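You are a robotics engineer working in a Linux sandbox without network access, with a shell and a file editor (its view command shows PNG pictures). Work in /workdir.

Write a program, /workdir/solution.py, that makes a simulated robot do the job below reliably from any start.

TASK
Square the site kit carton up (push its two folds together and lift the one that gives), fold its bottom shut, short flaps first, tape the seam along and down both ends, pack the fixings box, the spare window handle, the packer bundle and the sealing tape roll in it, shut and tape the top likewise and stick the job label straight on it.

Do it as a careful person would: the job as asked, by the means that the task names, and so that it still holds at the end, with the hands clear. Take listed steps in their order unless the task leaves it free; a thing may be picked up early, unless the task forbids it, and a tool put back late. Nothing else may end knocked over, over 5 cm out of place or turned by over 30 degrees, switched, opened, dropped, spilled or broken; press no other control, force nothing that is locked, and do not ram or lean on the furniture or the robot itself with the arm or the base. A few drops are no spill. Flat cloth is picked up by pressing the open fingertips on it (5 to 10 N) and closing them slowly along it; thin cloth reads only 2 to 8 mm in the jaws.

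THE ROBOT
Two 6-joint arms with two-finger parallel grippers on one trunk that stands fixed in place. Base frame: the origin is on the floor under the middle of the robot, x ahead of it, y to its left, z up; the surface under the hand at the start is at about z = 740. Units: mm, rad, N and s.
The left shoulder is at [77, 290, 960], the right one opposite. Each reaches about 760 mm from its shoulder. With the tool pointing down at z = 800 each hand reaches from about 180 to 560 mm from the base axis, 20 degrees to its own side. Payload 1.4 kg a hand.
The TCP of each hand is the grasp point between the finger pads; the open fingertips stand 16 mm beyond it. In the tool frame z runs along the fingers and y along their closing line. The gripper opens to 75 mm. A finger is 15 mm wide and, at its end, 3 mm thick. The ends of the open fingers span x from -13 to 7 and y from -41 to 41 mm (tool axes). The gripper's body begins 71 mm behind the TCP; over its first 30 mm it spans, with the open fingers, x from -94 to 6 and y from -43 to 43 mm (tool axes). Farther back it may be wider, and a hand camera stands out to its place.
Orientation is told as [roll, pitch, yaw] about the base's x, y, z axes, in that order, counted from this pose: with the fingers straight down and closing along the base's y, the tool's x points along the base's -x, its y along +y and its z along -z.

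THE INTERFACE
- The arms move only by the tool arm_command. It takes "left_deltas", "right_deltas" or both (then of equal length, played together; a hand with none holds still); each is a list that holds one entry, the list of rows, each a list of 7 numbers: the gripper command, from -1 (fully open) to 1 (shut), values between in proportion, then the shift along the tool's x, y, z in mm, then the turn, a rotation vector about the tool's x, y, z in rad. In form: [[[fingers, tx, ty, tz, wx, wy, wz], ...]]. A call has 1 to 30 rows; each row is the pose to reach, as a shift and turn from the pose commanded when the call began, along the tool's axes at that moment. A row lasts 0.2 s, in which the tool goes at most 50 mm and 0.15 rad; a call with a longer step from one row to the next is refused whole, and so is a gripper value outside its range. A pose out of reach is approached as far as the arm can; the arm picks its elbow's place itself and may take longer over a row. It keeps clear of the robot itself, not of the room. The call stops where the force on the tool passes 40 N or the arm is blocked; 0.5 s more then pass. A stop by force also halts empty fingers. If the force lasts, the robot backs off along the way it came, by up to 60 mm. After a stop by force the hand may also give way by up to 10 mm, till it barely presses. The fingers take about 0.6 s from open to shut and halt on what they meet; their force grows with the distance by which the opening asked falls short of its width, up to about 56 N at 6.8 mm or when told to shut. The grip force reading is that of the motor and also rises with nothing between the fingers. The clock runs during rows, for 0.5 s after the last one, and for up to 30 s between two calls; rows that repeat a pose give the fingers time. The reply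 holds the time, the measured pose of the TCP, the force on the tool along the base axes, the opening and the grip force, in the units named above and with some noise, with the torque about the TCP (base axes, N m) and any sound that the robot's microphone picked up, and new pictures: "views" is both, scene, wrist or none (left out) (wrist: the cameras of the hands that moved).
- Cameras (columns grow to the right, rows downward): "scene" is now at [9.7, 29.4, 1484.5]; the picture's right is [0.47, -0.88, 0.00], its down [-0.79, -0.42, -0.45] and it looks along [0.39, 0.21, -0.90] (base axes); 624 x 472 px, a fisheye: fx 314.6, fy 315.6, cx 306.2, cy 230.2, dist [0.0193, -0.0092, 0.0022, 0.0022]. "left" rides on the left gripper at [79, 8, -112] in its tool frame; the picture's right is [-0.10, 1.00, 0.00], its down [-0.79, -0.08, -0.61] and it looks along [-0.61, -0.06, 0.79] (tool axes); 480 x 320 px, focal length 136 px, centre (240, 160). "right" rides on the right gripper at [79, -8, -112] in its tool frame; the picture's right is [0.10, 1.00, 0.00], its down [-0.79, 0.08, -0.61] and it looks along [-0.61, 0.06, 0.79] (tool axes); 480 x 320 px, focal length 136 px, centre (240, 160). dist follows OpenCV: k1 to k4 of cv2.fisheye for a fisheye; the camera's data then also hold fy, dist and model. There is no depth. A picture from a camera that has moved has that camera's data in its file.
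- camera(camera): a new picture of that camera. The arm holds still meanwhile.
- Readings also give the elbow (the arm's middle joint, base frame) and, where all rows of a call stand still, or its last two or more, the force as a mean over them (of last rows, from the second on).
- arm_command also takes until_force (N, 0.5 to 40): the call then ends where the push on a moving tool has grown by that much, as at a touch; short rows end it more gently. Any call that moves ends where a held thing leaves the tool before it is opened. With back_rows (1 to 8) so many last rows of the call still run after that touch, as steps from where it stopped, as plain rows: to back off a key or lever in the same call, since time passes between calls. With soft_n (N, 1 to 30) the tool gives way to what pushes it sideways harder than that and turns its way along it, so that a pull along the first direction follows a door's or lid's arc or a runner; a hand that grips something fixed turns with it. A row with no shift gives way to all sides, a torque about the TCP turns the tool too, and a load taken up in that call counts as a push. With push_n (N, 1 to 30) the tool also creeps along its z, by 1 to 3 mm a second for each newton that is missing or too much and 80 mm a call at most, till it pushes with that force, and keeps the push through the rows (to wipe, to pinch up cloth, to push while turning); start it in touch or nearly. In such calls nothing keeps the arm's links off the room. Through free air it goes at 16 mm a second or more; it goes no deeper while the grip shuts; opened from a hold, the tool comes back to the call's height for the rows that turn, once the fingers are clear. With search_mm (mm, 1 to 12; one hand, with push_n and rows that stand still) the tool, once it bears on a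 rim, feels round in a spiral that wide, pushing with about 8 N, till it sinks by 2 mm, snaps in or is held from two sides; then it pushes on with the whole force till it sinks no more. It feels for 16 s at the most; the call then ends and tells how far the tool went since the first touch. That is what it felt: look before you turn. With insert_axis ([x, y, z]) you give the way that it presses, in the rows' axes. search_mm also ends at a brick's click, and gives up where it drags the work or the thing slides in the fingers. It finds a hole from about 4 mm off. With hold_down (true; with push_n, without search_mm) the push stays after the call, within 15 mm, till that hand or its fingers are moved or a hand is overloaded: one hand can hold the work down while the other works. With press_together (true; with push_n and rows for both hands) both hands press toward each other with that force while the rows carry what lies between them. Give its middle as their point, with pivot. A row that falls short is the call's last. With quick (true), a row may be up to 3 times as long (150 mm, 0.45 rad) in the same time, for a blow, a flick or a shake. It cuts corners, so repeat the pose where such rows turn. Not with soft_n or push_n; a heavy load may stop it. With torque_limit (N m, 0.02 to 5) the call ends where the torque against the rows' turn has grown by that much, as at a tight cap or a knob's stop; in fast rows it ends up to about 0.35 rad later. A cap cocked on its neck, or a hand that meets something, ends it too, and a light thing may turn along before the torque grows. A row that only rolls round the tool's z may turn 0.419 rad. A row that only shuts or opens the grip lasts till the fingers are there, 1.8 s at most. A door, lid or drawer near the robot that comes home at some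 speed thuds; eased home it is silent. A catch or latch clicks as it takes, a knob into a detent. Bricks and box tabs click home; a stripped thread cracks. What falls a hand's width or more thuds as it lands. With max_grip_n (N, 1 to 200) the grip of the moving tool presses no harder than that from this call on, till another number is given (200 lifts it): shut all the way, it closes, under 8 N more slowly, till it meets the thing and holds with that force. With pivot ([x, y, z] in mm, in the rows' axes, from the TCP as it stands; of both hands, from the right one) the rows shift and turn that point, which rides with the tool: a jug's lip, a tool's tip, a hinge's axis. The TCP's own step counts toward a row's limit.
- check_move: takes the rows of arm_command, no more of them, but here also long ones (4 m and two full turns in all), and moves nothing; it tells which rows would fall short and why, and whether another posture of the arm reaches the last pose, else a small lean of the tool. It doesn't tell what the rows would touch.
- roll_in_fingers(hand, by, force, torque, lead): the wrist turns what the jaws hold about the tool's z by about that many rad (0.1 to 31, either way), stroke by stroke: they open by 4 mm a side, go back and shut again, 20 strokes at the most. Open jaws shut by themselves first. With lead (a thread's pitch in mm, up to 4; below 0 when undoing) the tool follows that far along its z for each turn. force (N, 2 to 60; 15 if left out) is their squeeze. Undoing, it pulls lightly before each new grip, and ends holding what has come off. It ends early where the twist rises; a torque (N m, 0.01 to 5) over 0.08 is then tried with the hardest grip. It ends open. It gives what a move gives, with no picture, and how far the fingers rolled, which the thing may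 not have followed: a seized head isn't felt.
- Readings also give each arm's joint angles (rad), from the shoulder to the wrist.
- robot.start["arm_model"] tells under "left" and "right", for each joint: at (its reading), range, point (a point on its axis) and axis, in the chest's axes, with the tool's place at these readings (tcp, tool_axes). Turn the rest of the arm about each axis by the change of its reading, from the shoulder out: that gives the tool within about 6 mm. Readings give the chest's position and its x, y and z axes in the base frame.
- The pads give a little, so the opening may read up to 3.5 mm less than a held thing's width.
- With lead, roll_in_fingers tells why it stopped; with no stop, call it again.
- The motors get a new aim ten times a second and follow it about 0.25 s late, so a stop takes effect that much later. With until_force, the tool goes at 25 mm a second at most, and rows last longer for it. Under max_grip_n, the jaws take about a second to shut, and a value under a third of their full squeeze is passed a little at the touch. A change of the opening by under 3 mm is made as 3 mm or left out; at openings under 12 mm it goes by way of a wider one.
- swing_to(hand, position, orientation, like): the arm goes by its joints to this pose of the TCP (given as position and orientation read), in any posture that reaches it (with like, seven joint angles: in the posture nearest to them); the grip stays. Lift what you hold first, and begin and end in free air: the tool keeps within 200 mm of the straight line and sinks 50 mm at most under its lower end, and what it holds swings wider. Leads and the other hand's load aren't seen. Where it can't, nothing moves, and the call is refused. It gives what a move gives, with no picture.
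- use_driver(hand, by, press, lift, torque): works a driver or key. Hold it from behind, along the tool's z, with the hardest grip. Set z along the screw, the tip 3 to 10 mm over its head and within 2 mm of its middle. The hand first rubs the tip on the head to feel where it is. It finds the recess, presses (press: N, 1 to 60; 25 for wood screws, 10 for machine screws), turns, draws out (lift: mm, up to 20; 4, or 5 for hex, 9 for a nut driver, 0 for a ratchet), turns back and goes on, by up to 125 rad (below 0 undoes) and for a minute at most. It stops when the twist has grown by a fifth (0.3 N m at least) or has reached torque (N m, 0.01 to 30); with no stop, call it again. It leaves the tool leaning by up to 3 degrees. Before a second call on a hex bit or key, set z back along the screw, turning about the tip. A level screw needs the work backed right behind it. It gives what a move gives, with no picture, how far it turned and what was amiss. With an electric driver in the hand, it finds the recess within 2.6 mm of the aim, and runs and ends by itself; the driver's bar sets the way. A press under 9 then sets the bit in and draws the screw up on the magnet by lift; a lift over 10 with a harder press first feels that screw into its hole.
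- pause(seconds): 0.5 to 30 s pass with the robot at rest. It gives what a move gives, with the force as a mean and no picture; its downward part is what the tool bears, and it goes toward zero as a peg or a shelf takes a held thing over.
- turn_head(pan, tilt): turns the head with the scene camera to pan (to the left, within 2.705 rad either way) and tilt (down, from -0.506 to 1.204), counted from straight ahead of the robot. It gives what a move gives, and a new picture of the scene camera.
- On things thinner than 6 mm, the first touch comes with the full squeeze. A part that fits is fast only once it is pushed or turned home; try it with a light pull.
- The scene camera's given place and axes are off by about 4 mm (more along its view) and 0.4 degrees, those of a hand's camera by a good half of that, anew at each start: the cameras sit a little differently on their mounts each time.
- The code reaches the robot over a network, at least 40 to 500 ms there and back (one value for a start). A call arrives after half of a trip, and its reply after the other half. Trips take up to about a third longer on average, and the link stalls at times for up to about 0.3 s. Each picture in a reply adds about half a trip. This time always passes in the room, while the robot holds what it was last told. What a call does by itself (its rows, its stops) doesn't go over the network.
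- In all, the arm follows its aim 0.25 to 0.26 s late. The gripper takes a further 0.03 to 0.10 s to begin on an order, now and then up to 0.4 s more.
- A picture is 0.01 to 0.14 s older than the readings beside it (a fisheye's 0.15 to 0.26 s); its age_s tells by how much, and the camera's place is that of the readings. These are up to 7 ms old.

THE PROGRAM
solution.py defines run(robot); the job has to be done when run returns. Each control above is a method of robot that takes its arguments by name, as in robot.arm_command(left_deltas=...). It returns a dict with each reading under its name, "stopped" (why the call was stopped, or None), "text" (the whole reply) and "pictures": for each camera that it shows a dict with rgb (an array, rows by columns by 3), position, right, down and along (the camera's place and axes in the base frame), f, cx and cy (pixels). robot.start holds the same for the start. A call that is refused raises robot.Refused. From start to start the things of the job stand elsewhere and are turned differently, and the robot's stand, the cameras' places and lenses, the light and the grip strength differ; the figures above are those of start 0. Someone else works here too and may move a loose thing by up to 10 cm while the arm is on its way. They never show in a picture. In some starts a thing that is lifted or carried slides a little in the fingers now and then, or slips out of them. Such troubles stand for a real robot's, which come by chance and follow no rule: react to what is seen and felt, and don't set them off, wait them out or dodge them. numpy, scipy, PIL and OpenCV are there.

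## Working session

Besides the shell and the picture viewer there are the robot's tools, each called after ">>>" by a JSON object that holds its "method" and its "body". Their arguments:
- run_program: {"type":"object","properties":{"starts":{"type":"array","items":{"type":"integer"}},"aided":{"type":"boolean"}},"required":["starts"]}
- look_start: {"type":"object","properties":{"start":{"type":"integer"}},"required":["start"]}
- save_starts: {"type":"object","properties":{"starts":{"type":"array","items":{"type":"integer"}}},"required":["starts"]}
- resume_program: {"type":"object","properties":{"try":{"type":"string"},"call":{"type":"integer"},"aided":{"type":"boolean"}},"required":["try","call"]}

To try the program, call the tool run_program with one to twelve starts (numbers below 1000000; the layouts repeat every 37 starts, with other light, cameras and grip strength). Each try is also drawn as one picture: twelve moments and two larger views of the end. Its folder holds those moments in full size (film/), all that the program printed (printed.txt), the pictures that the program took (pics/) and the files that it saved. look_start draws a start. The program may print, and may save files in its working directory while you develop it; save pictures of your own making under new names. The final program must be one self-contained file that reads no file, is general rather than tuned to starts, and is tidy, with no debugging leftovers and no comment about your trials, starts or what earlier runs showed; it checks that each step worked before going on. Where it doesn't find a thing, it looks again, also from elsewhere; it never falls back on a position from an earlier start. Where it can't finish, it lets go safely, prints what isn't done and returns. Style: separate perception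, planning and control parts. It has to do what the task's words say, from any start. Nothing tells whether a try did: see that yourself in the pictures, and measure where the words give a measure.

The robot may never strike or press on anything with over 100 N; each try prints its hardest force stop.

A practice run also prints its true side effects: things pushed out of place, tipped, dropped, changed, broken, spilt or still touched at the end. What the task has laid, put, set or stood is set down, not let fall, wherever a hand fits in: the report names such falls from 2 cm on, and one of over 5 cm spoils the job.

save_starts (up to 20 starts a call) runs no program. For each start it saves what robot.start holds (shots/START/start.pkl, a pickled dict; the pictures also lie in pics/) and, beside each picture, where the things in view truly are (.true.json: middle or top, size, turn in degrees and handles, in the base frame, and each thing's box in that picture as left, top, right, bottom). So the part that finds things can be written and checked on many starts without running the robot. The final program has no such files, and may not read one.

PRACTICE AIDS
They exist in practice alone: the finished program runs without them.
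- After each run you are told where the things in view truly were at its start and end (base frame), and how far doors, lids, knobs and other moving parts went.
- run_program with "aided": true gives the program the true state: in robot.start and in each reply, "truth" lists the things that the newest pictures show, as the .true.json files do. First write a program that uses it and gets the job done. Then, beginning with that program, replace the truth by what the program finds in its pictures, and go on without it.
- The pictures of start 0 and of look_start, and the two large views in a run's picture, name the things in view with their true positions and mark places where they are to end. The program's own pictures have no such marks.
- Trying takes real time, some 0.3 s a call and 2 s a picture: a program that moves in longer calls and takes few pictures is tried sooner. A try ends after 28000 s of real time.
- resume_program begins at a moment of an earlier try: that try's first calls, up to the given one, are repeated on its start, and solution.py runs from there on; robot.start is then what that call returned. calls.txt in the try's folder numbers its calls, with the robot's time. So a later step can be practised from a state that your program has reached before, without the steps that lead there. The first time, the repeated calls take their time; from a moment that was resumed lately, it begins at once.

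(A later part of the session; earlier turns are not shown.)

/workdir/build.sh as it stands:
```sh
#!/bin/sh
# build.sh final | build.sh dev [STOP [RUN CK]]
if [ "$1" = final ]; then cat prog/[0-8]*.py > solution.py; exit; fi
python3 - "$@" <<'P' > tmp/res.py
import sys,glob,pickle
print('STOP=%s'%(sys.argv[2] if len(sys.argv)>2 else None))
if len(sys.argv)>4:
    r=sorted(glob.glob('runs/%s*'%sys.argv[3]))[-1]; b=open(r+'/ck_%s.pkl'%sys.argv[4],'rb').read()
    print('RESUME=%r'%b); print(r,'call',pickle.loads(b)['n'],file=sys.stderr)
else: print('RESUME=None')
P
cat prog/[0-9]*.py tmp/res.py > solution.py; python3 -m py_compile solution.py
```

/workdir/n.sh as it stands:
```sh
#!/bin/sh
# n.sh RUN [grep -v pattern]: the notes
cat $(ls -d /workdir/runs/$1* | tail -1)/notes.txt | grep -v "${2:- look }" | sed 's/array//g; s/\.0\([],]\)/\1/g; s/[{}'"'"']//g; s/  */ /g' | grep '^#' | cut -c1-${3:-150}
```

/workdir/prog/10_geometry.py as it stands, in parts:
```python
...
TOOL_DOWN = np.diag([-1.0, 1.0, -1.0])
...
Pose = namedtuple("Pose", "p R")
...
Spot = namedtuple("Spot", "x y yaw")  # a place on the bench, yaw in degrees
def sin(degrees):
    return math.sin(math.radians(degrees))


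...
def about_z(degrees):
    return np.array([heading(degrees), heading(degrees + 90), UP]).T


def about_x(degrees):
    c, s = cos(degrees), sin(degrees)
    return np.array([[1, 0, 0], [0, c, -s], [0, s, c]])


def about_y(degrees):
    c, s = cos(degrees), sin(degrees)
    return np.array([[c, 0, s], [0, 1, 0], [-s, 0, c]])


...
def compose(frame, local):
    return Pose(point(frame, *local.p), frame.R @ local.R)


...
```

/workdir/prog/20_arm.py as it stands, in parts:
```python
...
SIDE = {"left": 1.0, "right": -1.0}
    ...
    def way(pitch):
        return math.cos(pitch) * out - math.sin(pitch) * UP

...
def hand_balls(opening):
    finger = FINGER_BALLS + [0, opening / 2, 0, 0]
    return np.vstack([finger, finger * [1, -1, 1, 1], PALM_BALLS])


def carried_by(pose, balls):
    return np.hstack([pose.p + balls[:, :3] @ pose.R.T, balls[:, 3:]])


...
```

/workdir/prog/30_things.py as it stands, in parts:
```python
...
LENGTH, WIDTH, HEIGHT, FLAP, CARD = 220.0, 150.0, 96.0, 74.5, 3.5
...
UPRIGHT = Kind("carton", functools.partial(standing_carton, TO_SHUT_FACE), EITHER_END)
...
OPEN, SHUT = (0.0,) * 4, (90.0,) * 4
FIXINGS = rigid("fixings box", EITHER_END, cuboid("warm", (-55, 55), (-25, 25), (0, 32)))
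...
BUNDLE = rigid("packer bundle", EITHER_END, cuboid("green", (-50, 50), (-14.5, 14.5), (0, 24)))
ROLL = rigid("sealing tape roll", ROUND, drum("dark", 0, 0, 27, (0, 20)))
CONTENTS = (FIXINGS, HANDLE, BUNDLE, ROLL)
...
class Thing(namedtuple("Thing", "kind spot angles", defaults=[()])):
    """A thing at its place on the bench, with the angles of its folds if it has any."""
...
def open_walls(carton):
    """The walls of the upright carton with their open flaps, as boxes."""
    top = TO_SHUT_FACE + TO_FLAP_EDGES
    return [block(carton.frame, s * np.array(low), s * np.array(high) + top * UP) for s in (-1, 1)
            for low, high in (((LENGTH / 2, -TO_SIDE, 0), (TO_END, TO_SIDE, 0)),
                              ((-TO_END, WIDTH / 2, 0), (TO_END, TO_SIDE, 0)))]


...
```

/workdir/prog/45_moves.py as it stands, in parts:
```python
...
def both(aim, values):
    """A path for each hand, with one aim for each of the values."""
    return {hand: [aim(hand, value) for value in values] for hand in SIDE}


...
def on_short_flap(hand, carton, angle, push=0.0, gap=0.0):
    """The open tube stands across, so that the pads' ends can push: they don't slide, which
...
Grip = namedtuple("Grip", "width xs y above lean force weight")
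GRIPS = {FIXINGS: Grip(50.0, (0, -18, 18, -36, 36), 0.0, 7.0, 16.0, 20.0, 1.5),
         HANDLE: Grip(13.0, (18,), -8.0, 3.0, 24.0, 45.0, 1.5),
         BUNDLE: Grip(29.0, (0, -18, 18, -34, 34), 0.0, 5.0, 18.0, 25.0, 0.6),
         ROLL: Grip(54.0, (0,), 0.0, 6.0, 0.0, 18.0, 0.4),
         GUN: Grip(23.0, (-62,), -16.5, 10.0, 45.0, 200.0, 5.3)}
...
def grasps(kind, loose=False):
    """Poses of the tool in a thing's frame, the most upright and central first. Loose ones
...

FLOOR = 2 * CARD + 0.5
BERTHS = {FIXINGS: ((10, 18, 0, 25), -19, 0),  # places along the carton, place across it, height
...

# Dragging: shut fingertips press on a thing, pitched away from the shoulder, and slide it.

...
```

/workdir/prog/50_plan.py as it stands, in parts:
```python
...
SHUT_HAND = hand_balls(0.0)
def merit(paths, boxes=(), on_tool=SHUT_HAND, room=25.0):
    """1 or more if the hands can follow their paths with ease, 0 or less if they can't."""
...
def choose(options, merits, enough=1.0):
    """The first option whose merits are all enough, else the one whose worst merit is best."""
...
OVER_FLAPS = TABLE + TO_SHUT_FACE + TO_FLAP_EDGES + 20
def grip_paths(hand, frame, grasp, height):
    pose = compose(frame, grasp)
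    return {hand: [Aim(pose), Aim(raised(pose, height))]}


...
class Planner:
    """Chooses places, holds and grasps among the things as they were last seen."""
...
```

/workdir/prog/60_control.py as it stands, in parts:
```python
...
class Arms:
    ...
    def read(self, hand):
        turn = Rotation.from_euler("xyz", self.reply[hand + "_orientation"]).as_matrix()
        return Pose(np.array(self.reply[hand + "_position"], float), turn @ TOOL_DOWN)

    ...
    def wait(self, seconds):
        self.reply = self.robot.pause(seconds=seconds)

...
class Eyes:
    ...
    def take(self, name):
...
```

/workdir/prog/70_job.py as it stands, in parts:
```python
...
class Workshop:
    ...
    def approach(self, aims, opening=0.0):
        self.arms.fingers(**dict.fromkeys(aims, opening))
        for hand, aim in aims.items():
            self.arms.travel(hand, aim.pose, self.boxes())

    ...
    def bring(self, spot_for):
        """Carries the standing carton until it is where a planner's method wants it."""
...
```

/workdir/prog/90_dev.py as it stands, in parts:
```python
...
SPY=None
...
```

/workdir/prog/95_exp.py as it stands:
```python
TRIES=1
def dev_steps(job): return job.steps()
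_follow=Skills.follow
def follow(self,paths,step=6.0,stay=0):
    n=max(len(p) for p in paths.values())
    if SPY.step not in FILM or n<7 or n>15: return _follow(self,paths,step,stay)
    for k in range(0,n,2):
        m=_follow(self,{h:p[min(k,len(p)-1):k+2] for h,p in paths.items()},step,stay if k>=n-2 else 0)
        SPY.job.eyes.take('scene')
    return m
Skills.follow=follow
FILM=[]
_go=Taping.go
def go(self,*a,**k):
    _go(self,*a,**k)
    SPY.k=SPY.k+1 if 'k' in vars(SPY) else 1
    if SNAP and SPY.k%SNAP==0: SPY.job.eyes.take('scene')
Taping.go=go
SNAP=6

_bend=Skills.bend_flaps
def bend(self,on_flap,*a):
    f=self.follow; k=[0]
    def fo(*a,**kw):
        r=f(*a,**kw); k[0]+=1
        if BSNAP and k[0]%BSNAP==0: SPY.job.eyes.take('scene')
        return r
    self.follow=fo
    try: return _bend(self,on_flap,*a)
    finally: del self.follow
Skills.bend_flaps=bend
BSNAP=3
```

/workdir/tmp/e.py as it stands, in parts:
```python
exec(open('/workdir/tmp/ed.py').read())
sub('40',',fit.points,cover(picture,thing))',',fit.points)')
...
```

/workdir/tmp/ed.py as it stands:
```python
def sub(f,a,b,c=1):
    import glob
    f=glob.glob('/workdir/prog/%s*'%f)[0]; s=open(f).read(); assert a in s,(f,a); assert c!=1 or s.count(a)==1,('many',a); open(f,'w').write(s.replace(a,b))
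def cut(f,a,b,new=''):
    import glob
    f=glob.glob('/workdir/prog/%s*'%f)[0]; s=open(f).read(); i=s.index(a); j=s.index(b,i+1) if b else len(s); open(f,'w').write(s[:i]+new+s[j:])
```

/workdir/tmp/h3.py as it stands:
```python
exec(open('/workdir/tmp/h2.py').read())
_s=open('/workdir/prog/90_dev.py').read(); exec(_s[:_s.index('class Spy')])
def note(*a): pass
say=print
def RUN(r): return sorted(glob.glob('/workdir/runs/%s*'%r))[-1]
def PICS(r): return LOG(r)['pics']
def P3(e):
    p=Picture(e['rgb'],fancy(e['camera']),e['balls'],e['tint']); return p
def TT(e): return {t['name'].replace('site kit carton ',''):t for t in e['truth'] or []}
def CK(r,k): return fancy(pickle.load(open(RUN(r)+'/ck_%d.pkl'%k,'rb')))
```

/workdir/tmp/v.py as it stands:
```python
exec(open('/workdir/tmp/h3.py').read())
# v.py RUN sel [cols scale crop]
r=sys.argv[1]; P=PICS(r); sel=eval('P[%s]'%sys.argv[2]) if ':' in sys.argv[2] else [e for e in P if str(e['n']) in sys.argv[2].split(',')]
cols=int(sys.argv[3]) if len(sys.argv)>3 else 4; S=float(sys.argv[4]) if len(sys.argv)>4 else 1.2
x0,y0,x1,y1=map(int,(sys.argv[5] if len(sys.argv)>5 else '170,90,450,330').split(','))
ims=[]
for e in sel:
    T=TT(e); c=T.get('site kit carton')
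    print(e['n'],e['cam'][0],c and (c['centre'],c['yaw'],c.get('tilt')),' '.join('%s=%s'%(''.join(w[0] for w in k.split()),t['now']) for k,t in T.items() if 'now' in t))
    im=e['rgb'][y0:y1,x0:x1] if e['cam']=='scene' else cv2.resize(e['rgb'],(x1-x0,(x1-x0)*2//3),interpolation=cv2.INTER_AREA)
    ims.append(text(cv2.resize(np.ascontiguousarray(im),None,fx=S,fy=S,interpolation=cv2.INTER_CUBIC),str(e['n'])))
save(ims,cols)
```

>>> {"method": "resume_program", "body": {"try": "069_start3", "call": 506, "aided": true}}

```text
start 3: the program ran to its end; ended at 1340 s after 53 calls; force stops 0; side effects: none; picture: runs/072_start3/film.png
truly, at the start (base frame, mm): fixings box middle [391.0, 160.0, 756.0], turned 27.0 degrees; site kit carton inside top [413.0, -34.0, 818.0], turned -91.0 degrees; spare window handle middle [500.0, 365.0, 749.0], turned 68.0 degrees; packer bundle middle [597.0, 163.0, 752.0], turned 154.0 degrees; sealing tape roll middle [398.0, 319.0, 750.0], turned -102.0 degrees; job label middle [707.0, 185.0, 815.0], turned -100.0 degrees; site kit carton front bottom flap middle [369.0, -33.0, 742.0], turned to 0.0 degrees (shut 90.0, open 0.0); site kit carton left bottom flap middle [373.0, 2.0, 748.0], turned to 0.0 degrees (shut 90.0, open 0.0); site kit carton back bottom flap middle [367.0, -183.0, 751.0], turned to 0.0 degrees (shut 90.0, open 0.0); site kit carton left wall middle [456.0, 1.0, 748.0], turned to 2.0 degrees (shut 90.0, open 0.0); site kit carton back wall middle [453.0, -184.0, 751.0], turned to 178.0 degrees (shut 90.0, open 0.0); site kit carton front top flap middle [541.0, -35.0, 742.0], turned to 0.0 degrees (shut 90.0, open 0.0); site kit carton left top flap middle [538.0, 0.0, 748.0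], turned to 0.0 degrees (shut 90.0, open 0.0); site kit carton back top flap middle [540.0, -185.0, 751.0], turned to 0.0 degrees (shut 90.0, open 0.0)
truly, at the end (base frame, mm): site kit carton middle [404.0, -103.0, 790.0], turned 159.0 degrees; fixings box middle [441.0, -54.0, 762.0], turned -21.0 degrees; spare window handle middle [438.0, 8.0, 756.0], turned -20.0 degrees; packer bundle middle [447.0, 13.0, 777.0], turned 159.0 degrees; sealing tape roll middle [423.0, -42.0, 787.0], turned -123.0 degrees; job label middle [707.0, 185.0, 815.0], turned -100.0 degrees; site kit carton left top flap middle [499.0, -58.0, 844.0], turned to 74.7 degrees (shut 90.0, open 0.0); site kit carton right top flap middle [361.0, -3.0, 833.0], turned to 91.1 degrees (shut 90.0, open 0.0); site kit carton right wall middle [325.0, 10.0, 790.0], turned to 87.8 degrees (shut 90.0, open 0.0); site kit carton left wall middle [534.0, -70.0, 790.0], turned to 87.8 degrees (shut 90.0, open 0.0); site kit carton front top flap middle [405.0, -102.0, 876.0], turned to 1.2 degrees (shut 90.0, open 0.0); site kit carton back top flap middle [455.0, 43.0, 876.0], turned to -1.3 degrees (shut 90.0, open 0.0); site kit carton right bottom flap middle [361.0, -3.0, 745.0], turned to 89.7 degrees (shut 90.0, open 0.0); site kit carton left bottom flap middle [498.0, -58.0, 745.0], turned to 89.7 degrees (shut 90.0, open 0.0); site kit carton back wall middle [454.0, 42.0, 790.0], turned to 92.2 degrees (shut 90.0, open 0.0); site kit carton front bottom flap middle [418.0, -67.0, 742.0], turned to 90.0 degrees (shut 90.0, open 0.0)
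truly, parts that move: site kit carton front bottom flap turns from 90 (shut) to 0 (open) degrees: 0 at the start, 0 to 90 on the way, 90 at the end; site kit carton left bottom flap turns from 90 (shut) to 0 (open) degrees: 0 at the start, 0 to 89.7 on the way, 89.7 at the end; site kit carton back bottom flap turns from 90 (shut) to 0 (open) degrees: 0 at the start, 0 to 90 on the way, 90 at the end; site kit carton left wall turns from 90 (shut) to 0 (open) degrees: 2 at the start, 2 to 87.8 on the way, 87.8 at the end; site kit carton back wall turns from 90 (shut) to 0 (open) degrees: 178 at the start, 92.2 to 178 on the way, 92.2 at the end; site kit carton front top flap turns from 90 (shut) to 0 (open) degrees: 0 at the start, 0 to 1.2 on the way, 1.2 at the end; site kit carton left top flap turns from 90 (shut) to 0 (open) degrees: 0 at the start, 0 to 124.7 on the way, 74.7 at the end; site kit carton back top flap turns from 90 (shut) to 0 (open) degrees: 0 at the start, -1.4 to 0 on the way, -1.3 at the end
#559 TROUBLE the short flaps do not go down
#559 FAILED in 12 fold the top short flaps Trouble('the short flaps do not go down')
  File "solution.py", line 1935, in expect
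```

```bash
cd /workdir && ./n.sh 072 'find\|spread\|confirm\| look ' 90 | grep -v follow | tail -40 | cut -c1-60 | paste - - ; ./n.sh 072 | grep follow | tail -4;  python3 tmp/v.py 072 '-12:' 6 1.2 200,130,440,320 | cut -c1-150 | grep -o '^[0-9]*\|[lr]tf=[0-9.-]*' | tr '\n' ' '
```

```text
#509 shift 1.47 [435 -40 -19] (0, left: 65, right: 65)	#528 bend -2.34 [2.5 2.5] [-6.5 -6.9]
#529 bend 10.35 [1.6 1.5] [1.7 0. ]	#531 bend 23.05 [1.8 1.5] [7.7 4.3]
#532 bend 23.05 [2.9 2.1] [6.5 3.8]	#533 bend 23.05 [3.8 2.7] [5.4 2. ]
#535 bend 23.05 [4.6 3. ] [4.7 1.4]	#536 bend 35.74 [5.3 3.2] [3.3 9.9]
#537 bend 35.74 [5.8 4.6] [2.9 7. ]	#539 bend 35.74 [6.2 5.6] [2.4 1.7]
#540 bend 48.44 [6.5 5.8] [ 0.6 -2.3]	#541 bend 61.13 [6.6 5.5] [-0.4 -2.4]
#543 bend 73.83 [6.5 5.1] [-0.5 -0.4]	#544 bend 86.52 [6.5 5.1] [-1.5 -4.4]
#545 bend 99.22 [6.2 4.4] [-0.8 -2.8]	#547 bend 111.91 [6.1 4. ] [-4.1 -1.7]
#548 bend 124.61 [5.5 3.8] [-4.8 1.8]	#549 bend 137.30 [4.9 4.1] [-1.7 8.6]
#551 bend 137.30 [4.6 5.3] [-3.6 8.1]	#552 bend 137.30 [4.1 6.4] [-3.8 7.7]
#553 bend 137.30 [3.6 7.5] [-3. 7.1]	#555 bend 137.30 [3.2 8.6] [-2.6 6.6]
#556 bend 137.30 [2.8 9.5] [-2.2 6.2]	#557 bend 150.00 [ 2.5 10. ] [ 3.1 -2.1]
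#559 TROUBLE the short flaps do not go down	#559 FAILED in 12 fold the top short flaps Trouble(the short
#559 Traceback (most recent call last):	
#554 follow left: [-2, 4, -1], right: [7, 4, 16]
#556 follow left: [-2, 4, -1], right: [8, 5, 17]
#557 follow left: [4, 1, -0], right: [27, 12, 36]
#558 follow left: [-2, 2, -5], right: [0, 1, 1]
509 rtf=0.0 514 rtf=0.0 522 527 ltf=0.1 rtf=0.0 531 ltf=13.3 rtf=10.2 535 rtf=12.9 ltf=15.0 539 rtf=27.6 ltf=23.4 543 rtf=68.4 ltf=67.9 547 rtf=118.0 ltf=115.0 551 rtf=145.5 ltf=124.6 555 rtf=145.7 ltf=124.7 559 ltf=74.7 rtf=91.1 
```

View /workdir/tmp/m.png

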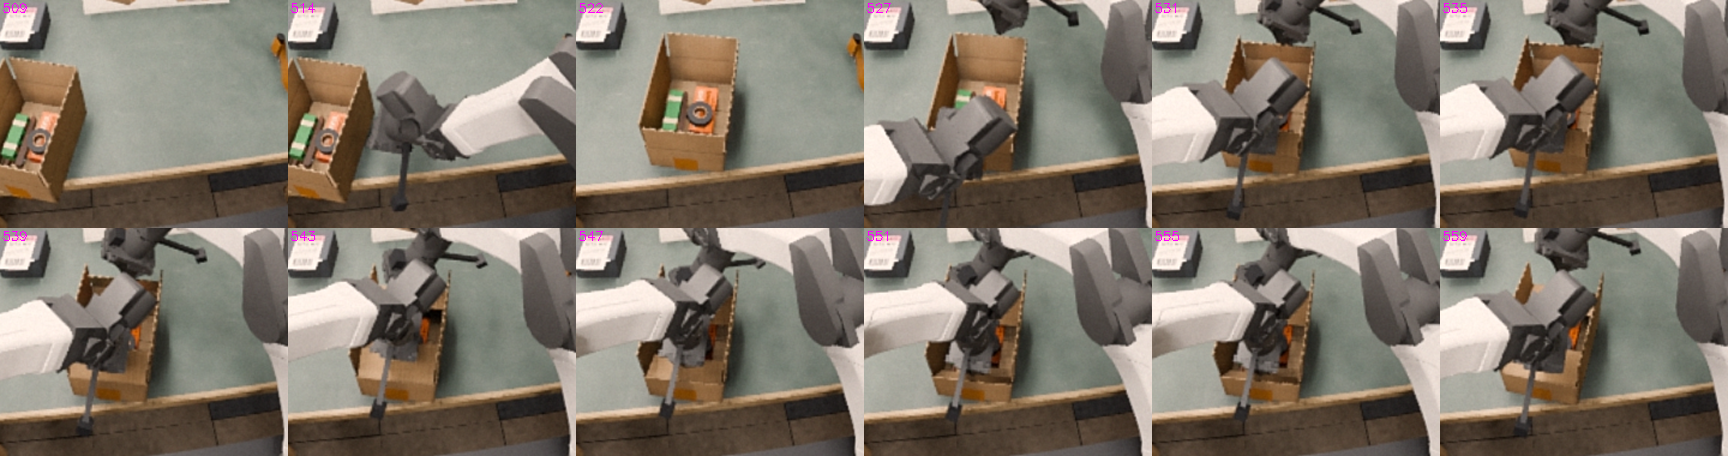

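```bash
cd /workdir && cp prog/95_exp.py tmp/95_base.py && cat >> prog/95_exp.py <<'E'
BSNAP=0
def creep(job):
    carton=job.bring(Planner.folding_spot)
    job.approach({hand: on_short_flap(hand, carton, 0, gap=22) for hand in SIDE})
    def ang(tag):
        job.eyes.take('scene'); print(tag,SPY.T['left top flap']['now'],SPY.T['right top flap']['now'])
    S=job.skills
    def go(a,push=0,gap=0,stay=0): S.follow(both(lambda h,x:on_short_flap(h,carton,x,push,gap),a),5,stay)
    go([0,10],3); go([20,30],6); go([45,60,75,90,105,118],5,stay=1); ang('max')
    for t in (0,0,0,30,60,120,240):
        for k in range(t//30): job.arms.wait(30)
        go([100,80,60,45],0,10); ang('rest after %d'%t)
        go([60,75,90,105,118],5,stay=1); ang('max')
    go([100,80,60,45],0,10); job.arms.wait(30); job.arms.wait(30); ang('later')
def dev_steps(job): return [(0,0)]*12+[('creep',lambda:creep(job))]
E
./build.sh dev 16 069 11; cp tmp/95_base.py prog/95_exp.py
```

```text
runs/069_start3 call 506
```

>>> {"method": "resume_program", "body": {"try": "069_start3", "call": 506, "aided": true}}

```text
start 3: the program ran to its end; ended at 1921 s after 71 calls; force stops 0; side effects: none; picture: runs/073_start3/film.png
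truly, at the start (base frame, mm): fixings box middle [391.0, 160.0, 756.0], turned 27.0 degrees; site kit carton inside top [413.0, -34.0, 818.0], turned -91.0 degrees; spare window handle middle [500.0, 365.0, 749.0], turned 68.0 degrees; packer bundle middle [597.0, 163.0, 752.0], turned 154.0 degrees; sealing tape roll middle [398.0, 319.0, 750.0], turned -102.0 degrees; job label middle [707.0, 185.0, 815.0], turned -100.0 degrees; site kit carton front bottom flap middle [369.0, -33.0, 742.0], turned to 0.0 degrees (shut 90.0, open 0.0); site kit carton left bottom flap middle [373.0, 2.0, 748.0], turned to 0.0 degrees (shut 90.0, open 0.0); site kit carton back bottom flap middle [367.0, -183.0, 751.0], turned to 0.0 degrees (shut 90.0, open 0.0); site kit carton left wall middle [456.0, 1.0, 748.0], turned to 2.0 degrees (shut 90.0, open 0.0); site kit carton back wall middle [453.0, -184.0, 751.0], turned to 178.0 degrees (shut 90.0, open 0.0); site kit carton front top flap middle [541.0, -35.0, 742.0], turned to 0.0 degrees (shut 90.0, open 0.0); site kit carton left top flap middle [538.0, 0.0, 748.0], turned to 0.0 degrees (shut 90.0, open 0.0); site kit carton back top flap middle [540.0, -185.0, 751.0], turned to 0.0 degrees (shut 90.0, open 0.0)
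truly, at the end (base frame, mm): site kit carton middle [414.0, -114.0, 790.0], turned 165.0 degrees; fixings box middle [446.0, -61.0, 762.0], turned -14.0 degrees; spare window handle middle [437.0, 0.0, 756.0], turned -14.0 degrees; packer bundle middle [445.0, 6.0, 777.0], turned 165.0 degrees; sealing tape roll middle [426.0, -51.0, 787.0], turned -116.0 degrees; job label middle [707.0, 185.0, 815.0], turned -100.0 degrees; site kit carton left top flap middle [504.0, -60.0, 844.0], turned to 75.1 degrees (shut 90.0, open 0.0); site kit carton right top flap middle [361.0, -18.0, 841.0], turned to 80.4 degrees (shut 90.0, open 0.0); site kit carton right wall middle [324.0, -9.0, 790.0], turned to 87.8 degrees (shut 90.0, open 0.0); site kit carton left wall middle [540.0, -68.0, 790.0], turned to 87.8 degrees (shut 90.0, open 0.0); site kit carton front top flap middle [414.0, -113.0, 876.0], turned to 1.5 degrees (shut 90.0, open 0.0); site kit carton back top flap middle [450.0, 37.0, 876.0], turned to -1.2 degrees (shut 90.0, open 0.0); site kit carton right bottom flap middle [361.0, -18.0, 745.0], turned to 89.7 degrees (shut 90.0, open 0.0); site kit carton left bottom flap middle [503.0, -60.0, 745.0], turned to 89.7 degrees (shut 90.0, open 0.0); site kit carton back wall middle [450.0, 36.0, 790.0], turned to 92.2 degrees (shut 90.0, open 0.0); site kit carton front bottom flap middle [424.0, -77.0, 742.0], turned to 90.0 degrees (shut 90.0, open 0.0)
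truly, parts that move: site kit carton front bottom flap turns from 90 (shut) to 0 (open) degrees: 0 at the start, 0 to 90 on the way, 90 at the end; site kit carton left bottom flap turns from 90 (shut) to 0 (open) degrees: 0 at the start, 0 to 89.7 on the way, 89.7 at the end; site kit carton back bottom flap turns from 90 (shut) to 0 (open) degrees: 0 at the start, 0 to 90 on the way, 90 at the end; site kit carton left wall turns from 90 (shut) to 0 (open) degrees: 2 at the start, 2 to 87.8 on the way, 87.8 at the end; site kit carton back wall turns from 90 (shut) to 0 (open) degrees: 178 at the start, 92.2 to 178 on the way, 92.2 at the end; site kit carton front top flap turns from 90 (shut) to 0 (open) degrees: 0 at the start, 0 to 1.5 on the way, 1.5 at the end; site kit carton left top flap turns from 90 (shut) to 0 (open) degrees: 0 at the start, 0 to 124.6 on the way, 75.1 at the end; site kit carton back top flap turns from 90 (shut) to 0 (open) degrees: 0 at the start, -1.4 to 0 on the way, -1.2 at the end
max 124.0 111.9
rest after 0 67.4 60.5
max 121.7 119.3
rest after 0 70.3 67.0
max 121.5 124.0
rest after 0 71.3 71.1
max 123.2 124.5
rest after 30 74.8 75.1
max 122.1 125.2
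rest after 60 74.8 76.1
max 122.8 126.3
rest after 120 75.1 77.3
max 122.7 128.9
rest after 240 75.1 80.4
max 121.9 127.4
later 75.1 80.4
#577 ended after 12 creep
```

```bash
cd /workdir && python3 - <<'E'
exec(open('tmp/ed.py').read())
cut('45','FLOOR = 2','# Dragging','''# What lies in the carton has to stay below or between the swings of the short flaps. For each
# thing: places along the carton, the place across it, and the height above its floor.

FLOOR = 2 * CARD + 0.5
BERTHS = {FIXINGS: ((0,), -31, 0), HANDLE: ((-25, -20), 21, 0),
          BUNDLE: ((34, 40, 46), 45, 0), ROLL: ((0, 8, -8), -21, 32)}


def berths(carton, kind, side):
    """Frames for setting a thing down, tipped so that the gripper leans away from the flap."""
    xs, across, height = BERTHS[kind]
    return [compose(carton.frame, Pose(
        np.array([side * x, side * across, FLOOR + height + GRIPS[kind].width / 2 * sin(lean)]),
        about_z(90 - 90 * side) @ about_x(math.copysign(lean, across))))
        for lean in ((0,) if kind is HANDLE else (4, 8, 12, 16)) for x in xs]


''')
sub('45','BUNDLE: Grip(29.0, (0, -18, 18, -34, 34), 0.0, 5.0','BUNDLE: Grip(29.0, (0, -18, 18, -34, 34), 0.0, 7.0')
E
cat > tmp/a.py <<'E'
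exec(open('/workdir/tmp/h3.py').read())
for spot in ((390,140,-20),(405,100,-20),(420,140,-20),(390,140,-35),(420,60,-20),(420,160,-10),(420,100,-35),(375,160,-20),(450,160,-20)):
  c=Thing(UPRIGHT,Spot(*spot),OPEN); walls=open_walls(c); print(spot,end=' ')
  for side in (1,-1):
    for kind in CONTENTS:
        hand=hand_balls(GRIPS[kind].width+6)
        m,w=choose(itertools.product(grasps(kind), berths(c, kind, side)), lambda way: [merit(grip_paths("left", way[1], way[0], OVER_FLAPS - way[1].p[2]), walls, hand, 9)])
        print('%s %.1f'%(kind.name[0],m),w and '(x%d t%d l%d)'%(w[0].p[0],math.degrees(math.asin(w[0].R[0,2])),round(math.degrees(math.asin(w[1].R[2,1])))),end=' ')
    print('|',end=' ')
  print()
E
time python3 tmp/a.py
```

```text
(390, 140, -20) f 0.8 (x36 t18 l-16) w 0.0 (x18 t18 l0) p 0.9 (x18 t28 l16) s 0.9 (x0 t0 l-12) | f 0.8 (x-36 t-18 l-16) w 0.1 (x18 t-39 l0) p 0.3 (x-18 t-18 l12) s 0.8 (x0 t0 l-8) | 
(405, 100, -20) f 0.8 (x36 t18 l-12) w 0.0 (x18 t18 l0) p 0.9 (x18 t28 l16) s 0.7 (x0 t0 l-16) | f 0.8 (x-36 t-18 l-12) w 0.1 (x18 t-39 l0) p 0.3 (x-18 t-18 l16) s 0.3 (x0 t0 l-4) | 
(420, 140, -20) f 0.8 (x36 t18 l-12) w 0.0 (x18 t18 l0) p 0.9 (x18 t28 l16) s 0.6 (x0 t0 l-12) | f 0.8 (x-36 t-18 l-16) w 0.1 (x18 t-39 l0) p 0.3 (x-18 t-18 l12) s 0.5 (x0 t0 l-4) | 
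(390, 140, -35) f 0.8 (x36 t18 l-16) w 0.0 (x18 t18 l0) p 0.9 (x18 t28 l16) s 0.8 (x0 t0 l-8) | f 0.8 (x-36 t-18 l-16) w 0.1 (x18 t-39 l0) p 0.3 (x-18 t-18 l16) s 0.9 (x0 t0 l-8) | 
(420, 60, -20) f 0.8 (x36 t18 l-12) w 0.0 (x18 t18 l0) p 0.9 (x18 t28 l16) s 0.1 (x0 t0 l-16) | f 0.8 (x-36 t-18 l-16) w 0.1 (x18 t-39 l0) p 0.3 (x-18 t-18 l16) s 0.0 None | 
(420, 160, -10) f 0.8 (x36 t18 l-12) w 0.0 (x18 t18 l0) p 0.9 (x18 t28 l16) s 0.9 (x0 t0 l-12) | f 0.8 (x-36 t-18 l-16) w 0.1 (x18 t-39 l0) p 0.3 (x-18 t-18 l12) s 0.6 (x0 t0 l-4) | 
(420, 100, -35) f 0.8 (x36 t18 l-12) w 0.0 (x18 t18 l0) p 0.9 (x18 t28 l16) s 0.0 None | f 0.8 (x-36 t-18 l-12) w 0.1 (x18 t-39 l0) p 0.3 (x-18 t-18 l16) s 0.3 (x0 t0 l-16) | 
(375, 160, -20) f 0.8 (x36 t18 l-16) w 0.0 (x18 t18 l0) p 0.9 (x18 t28 l16) s 0.9 (x0 t0 l-8) | f 0.8 (x-36 t-18 l-12) w 0.1 (x18 t-39 l0) p 0.3 (x-18 t-18 l16) s 0.9 (x0 t0 l-16) | 
(450, 160, -20) f 0.8 (x36 t18 l-12) w 0.0 (x18 t18 l0) p 0.9 (x18 t28 l16) s 0.0 None | f 0.8 (x-36 t-18 l-16) w 0.1 (x18 t-39 l0) p 0.3 (x-18 t-18 l16) s 0.0 None | 
real	0m5.979s
user	0m5.851s
sys	0m0.130s
```

```bash
cd /workdir && python3 - <<'E'
exec(open('tmp/ed.py').read())
sub('45','HANDLE: Grip(13.0, (18,), -8.0','HANDLE: Grip(13.0, (18, 32, 46), -7.0')
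sub('45','HANDLE: ((-25, -20), 21, 0)','HANDLE: ((-25, -16), 21, 0)')
sub('45','(34, 40, 46), 45','(40, 46), 45')
E
python3 tmp/a.py | cut -c1-200; cat > tmp/b.py <<'E'
exec(open('/workdir/tmp/h3.py').read())
np.set_printoptions(precision=0)
# x-extent of the hand below the flap tops, by tilt
for zt in (26,30,60):
  for tilt in (-40,-28,-18,-9,0,9,18,28,40):
    R=about_y(tilt)@TOOL_DOWN; B=carried_by(Pose(np.array([0,0,zt]),R),SHUT_HAND); lo,hi=1e3,-1e3
    for b in B:
        dz=max(b[2]-170,0)
        if dz<b[3]: r=math.sqrt(b[3]**2-dz**2); lo=min(lo,b[0]-r); hi=max(hi,b[0]+r)
    print(tilt,round(lo),round(hi),'(%d)'%(hi-lo),end=' | ')
  print()
E
python3 tmp/b.py
```

```text
(390, 140, -20) f 0.8 (x36 t18 l-16) w 0.4 (x46 t9 l0) p 0.9 (x18 t39 l16) s 0.9 (x0 t0 l-12) | f 0.8 (x-36 t-18 l-16) w 0.1 (x46 t-18 l0) p 0.3 (x-18 t-18 l12) s 0.8 (x0 t0 l-8) | 
(405, 100, -20) f 0.8 (x36 t18 l-12) w 0.4 (x46 t9 l0) p 0.9 (x18 t39 l16) s 0.7 (x0 t0 l-16) | f 0.8 (x-36 t-18 l-12) w 0.1 (x46 t-18 l0) p 0.3 (x-18 t-18 l16) s 0.3 (x0 t0 l-4) | 
(420, 140, -20) f 0.8 (x36 t18 l-12) w 0.4 (x46 t9 l0) p 0.9 (x18 t39 l16) s 0.6 (x0 t0 l-12) | f 0.8 (x-36 t-18 l-16) w 0.1 (x46 t-18 l0) p 0.3 (x-18 t-18 l12) s 0.5 (x0 t0 l-4) | 
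(390, 140, -35) f 0.8 (x36 t18 l-16) w 0.4 (x46 t9 l0) p 0.9 (x18 t39 l16) s 0.8 (x0 t0 l-8) | f 0.8 (x-36 t-18 l-16) w 0.1 (x46 t-18 l0) p 0.3 (x-18 t-18 l16) s 0.9 (x0 t0 l-8) | 
(420, 60, -20) f 0.8 (x36 t18 l-12) w 0.4 (x46 t9 l0) p 0.9 (x18 t39 l16) s 0.1 (x0 t0 l-16) | f 0.8 (x-36 t-18 l-16) w 0.1 (x46 t-18 l0) p 0.3 (x-18 t-18 l16) s 0.0 None | 
(420, 160, -10) f 0.8 (x36 t18 l-12) w 0.4 (x46 t9 l0) p 0.9 (x18 t39 l16) s 0.9 (x0 t0 l-12) | f 0.8 (x-36 t-18 l-16) w 0.1 (x46 t-18 l0) p 0.3 (x-18 t-18 l12) s 0.6 (x0 t0 l-4) | 
(420, 100, -35) f 0.8 (x36 t18 l-12) w 0.4 (x46 t9 l0) p 0.9 (x18 t39 l16) s 0.0 None | f 0.8 (x-36 t-18 l-12) w 0.1 (x46 t-18 l0) p 0.3 (x-18 t-18 l16) s 0.3 (x0 t0 l-16) | 
(375, 160, -20) f 0.8 (x36 t18 l-16) w 0.4 (x46 t9 l0) p 0.9 (x18 t39 l16) s 0.9 (x0 t0 l-8) | f 0.8 (x-36 t-18 l-12) w 0.1 (x46 t-18 l0) p 0.3 (x-18 t-18 l16) s 0.9 (x0 t0 l-16) | 
(450, 160, -20) f 0.8 (x36 t18 l-12) w 0.4 (x46 t9 l0) p 0.9 (x18 t39 l16) s 0.0 None | f 0.8 (x-36 t-18 l-16) w 0.1 (x46 t-18 l0) p 0.3 (x-18 t-18 l16) s 0.0 None | 
-40 -162 32 (193) | -28 -152 50 (201) | -18 -139 66 (204) | -9 -124 81 (204) | 0 -106 94 (200) | 9 -86 106 (191) | 18 -65 124 (188) | 28 -39 147 (185) | 40 -10 171 (180) | 
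-40 -162 32 (193) | -28 -152 50 (201) | -18 -139 66 (204) | -9 -124 81 (204) | 0 -106 94 (200) | 9 -86 106 (191) | 18 -64 124 (188) | 28 -37 147 (184) | 40 -10 171 (180) | 
-40 -162 32 (193) | -28 -152 50 (201) | -18 -139 66 (204) | -9 -124 81 (204) | 0 -102 94 (196) | 9 -6 106 (111) | 18 -7 115 (121) | 28 -8 143 (150) | 40 -10 171 (180) | 
```

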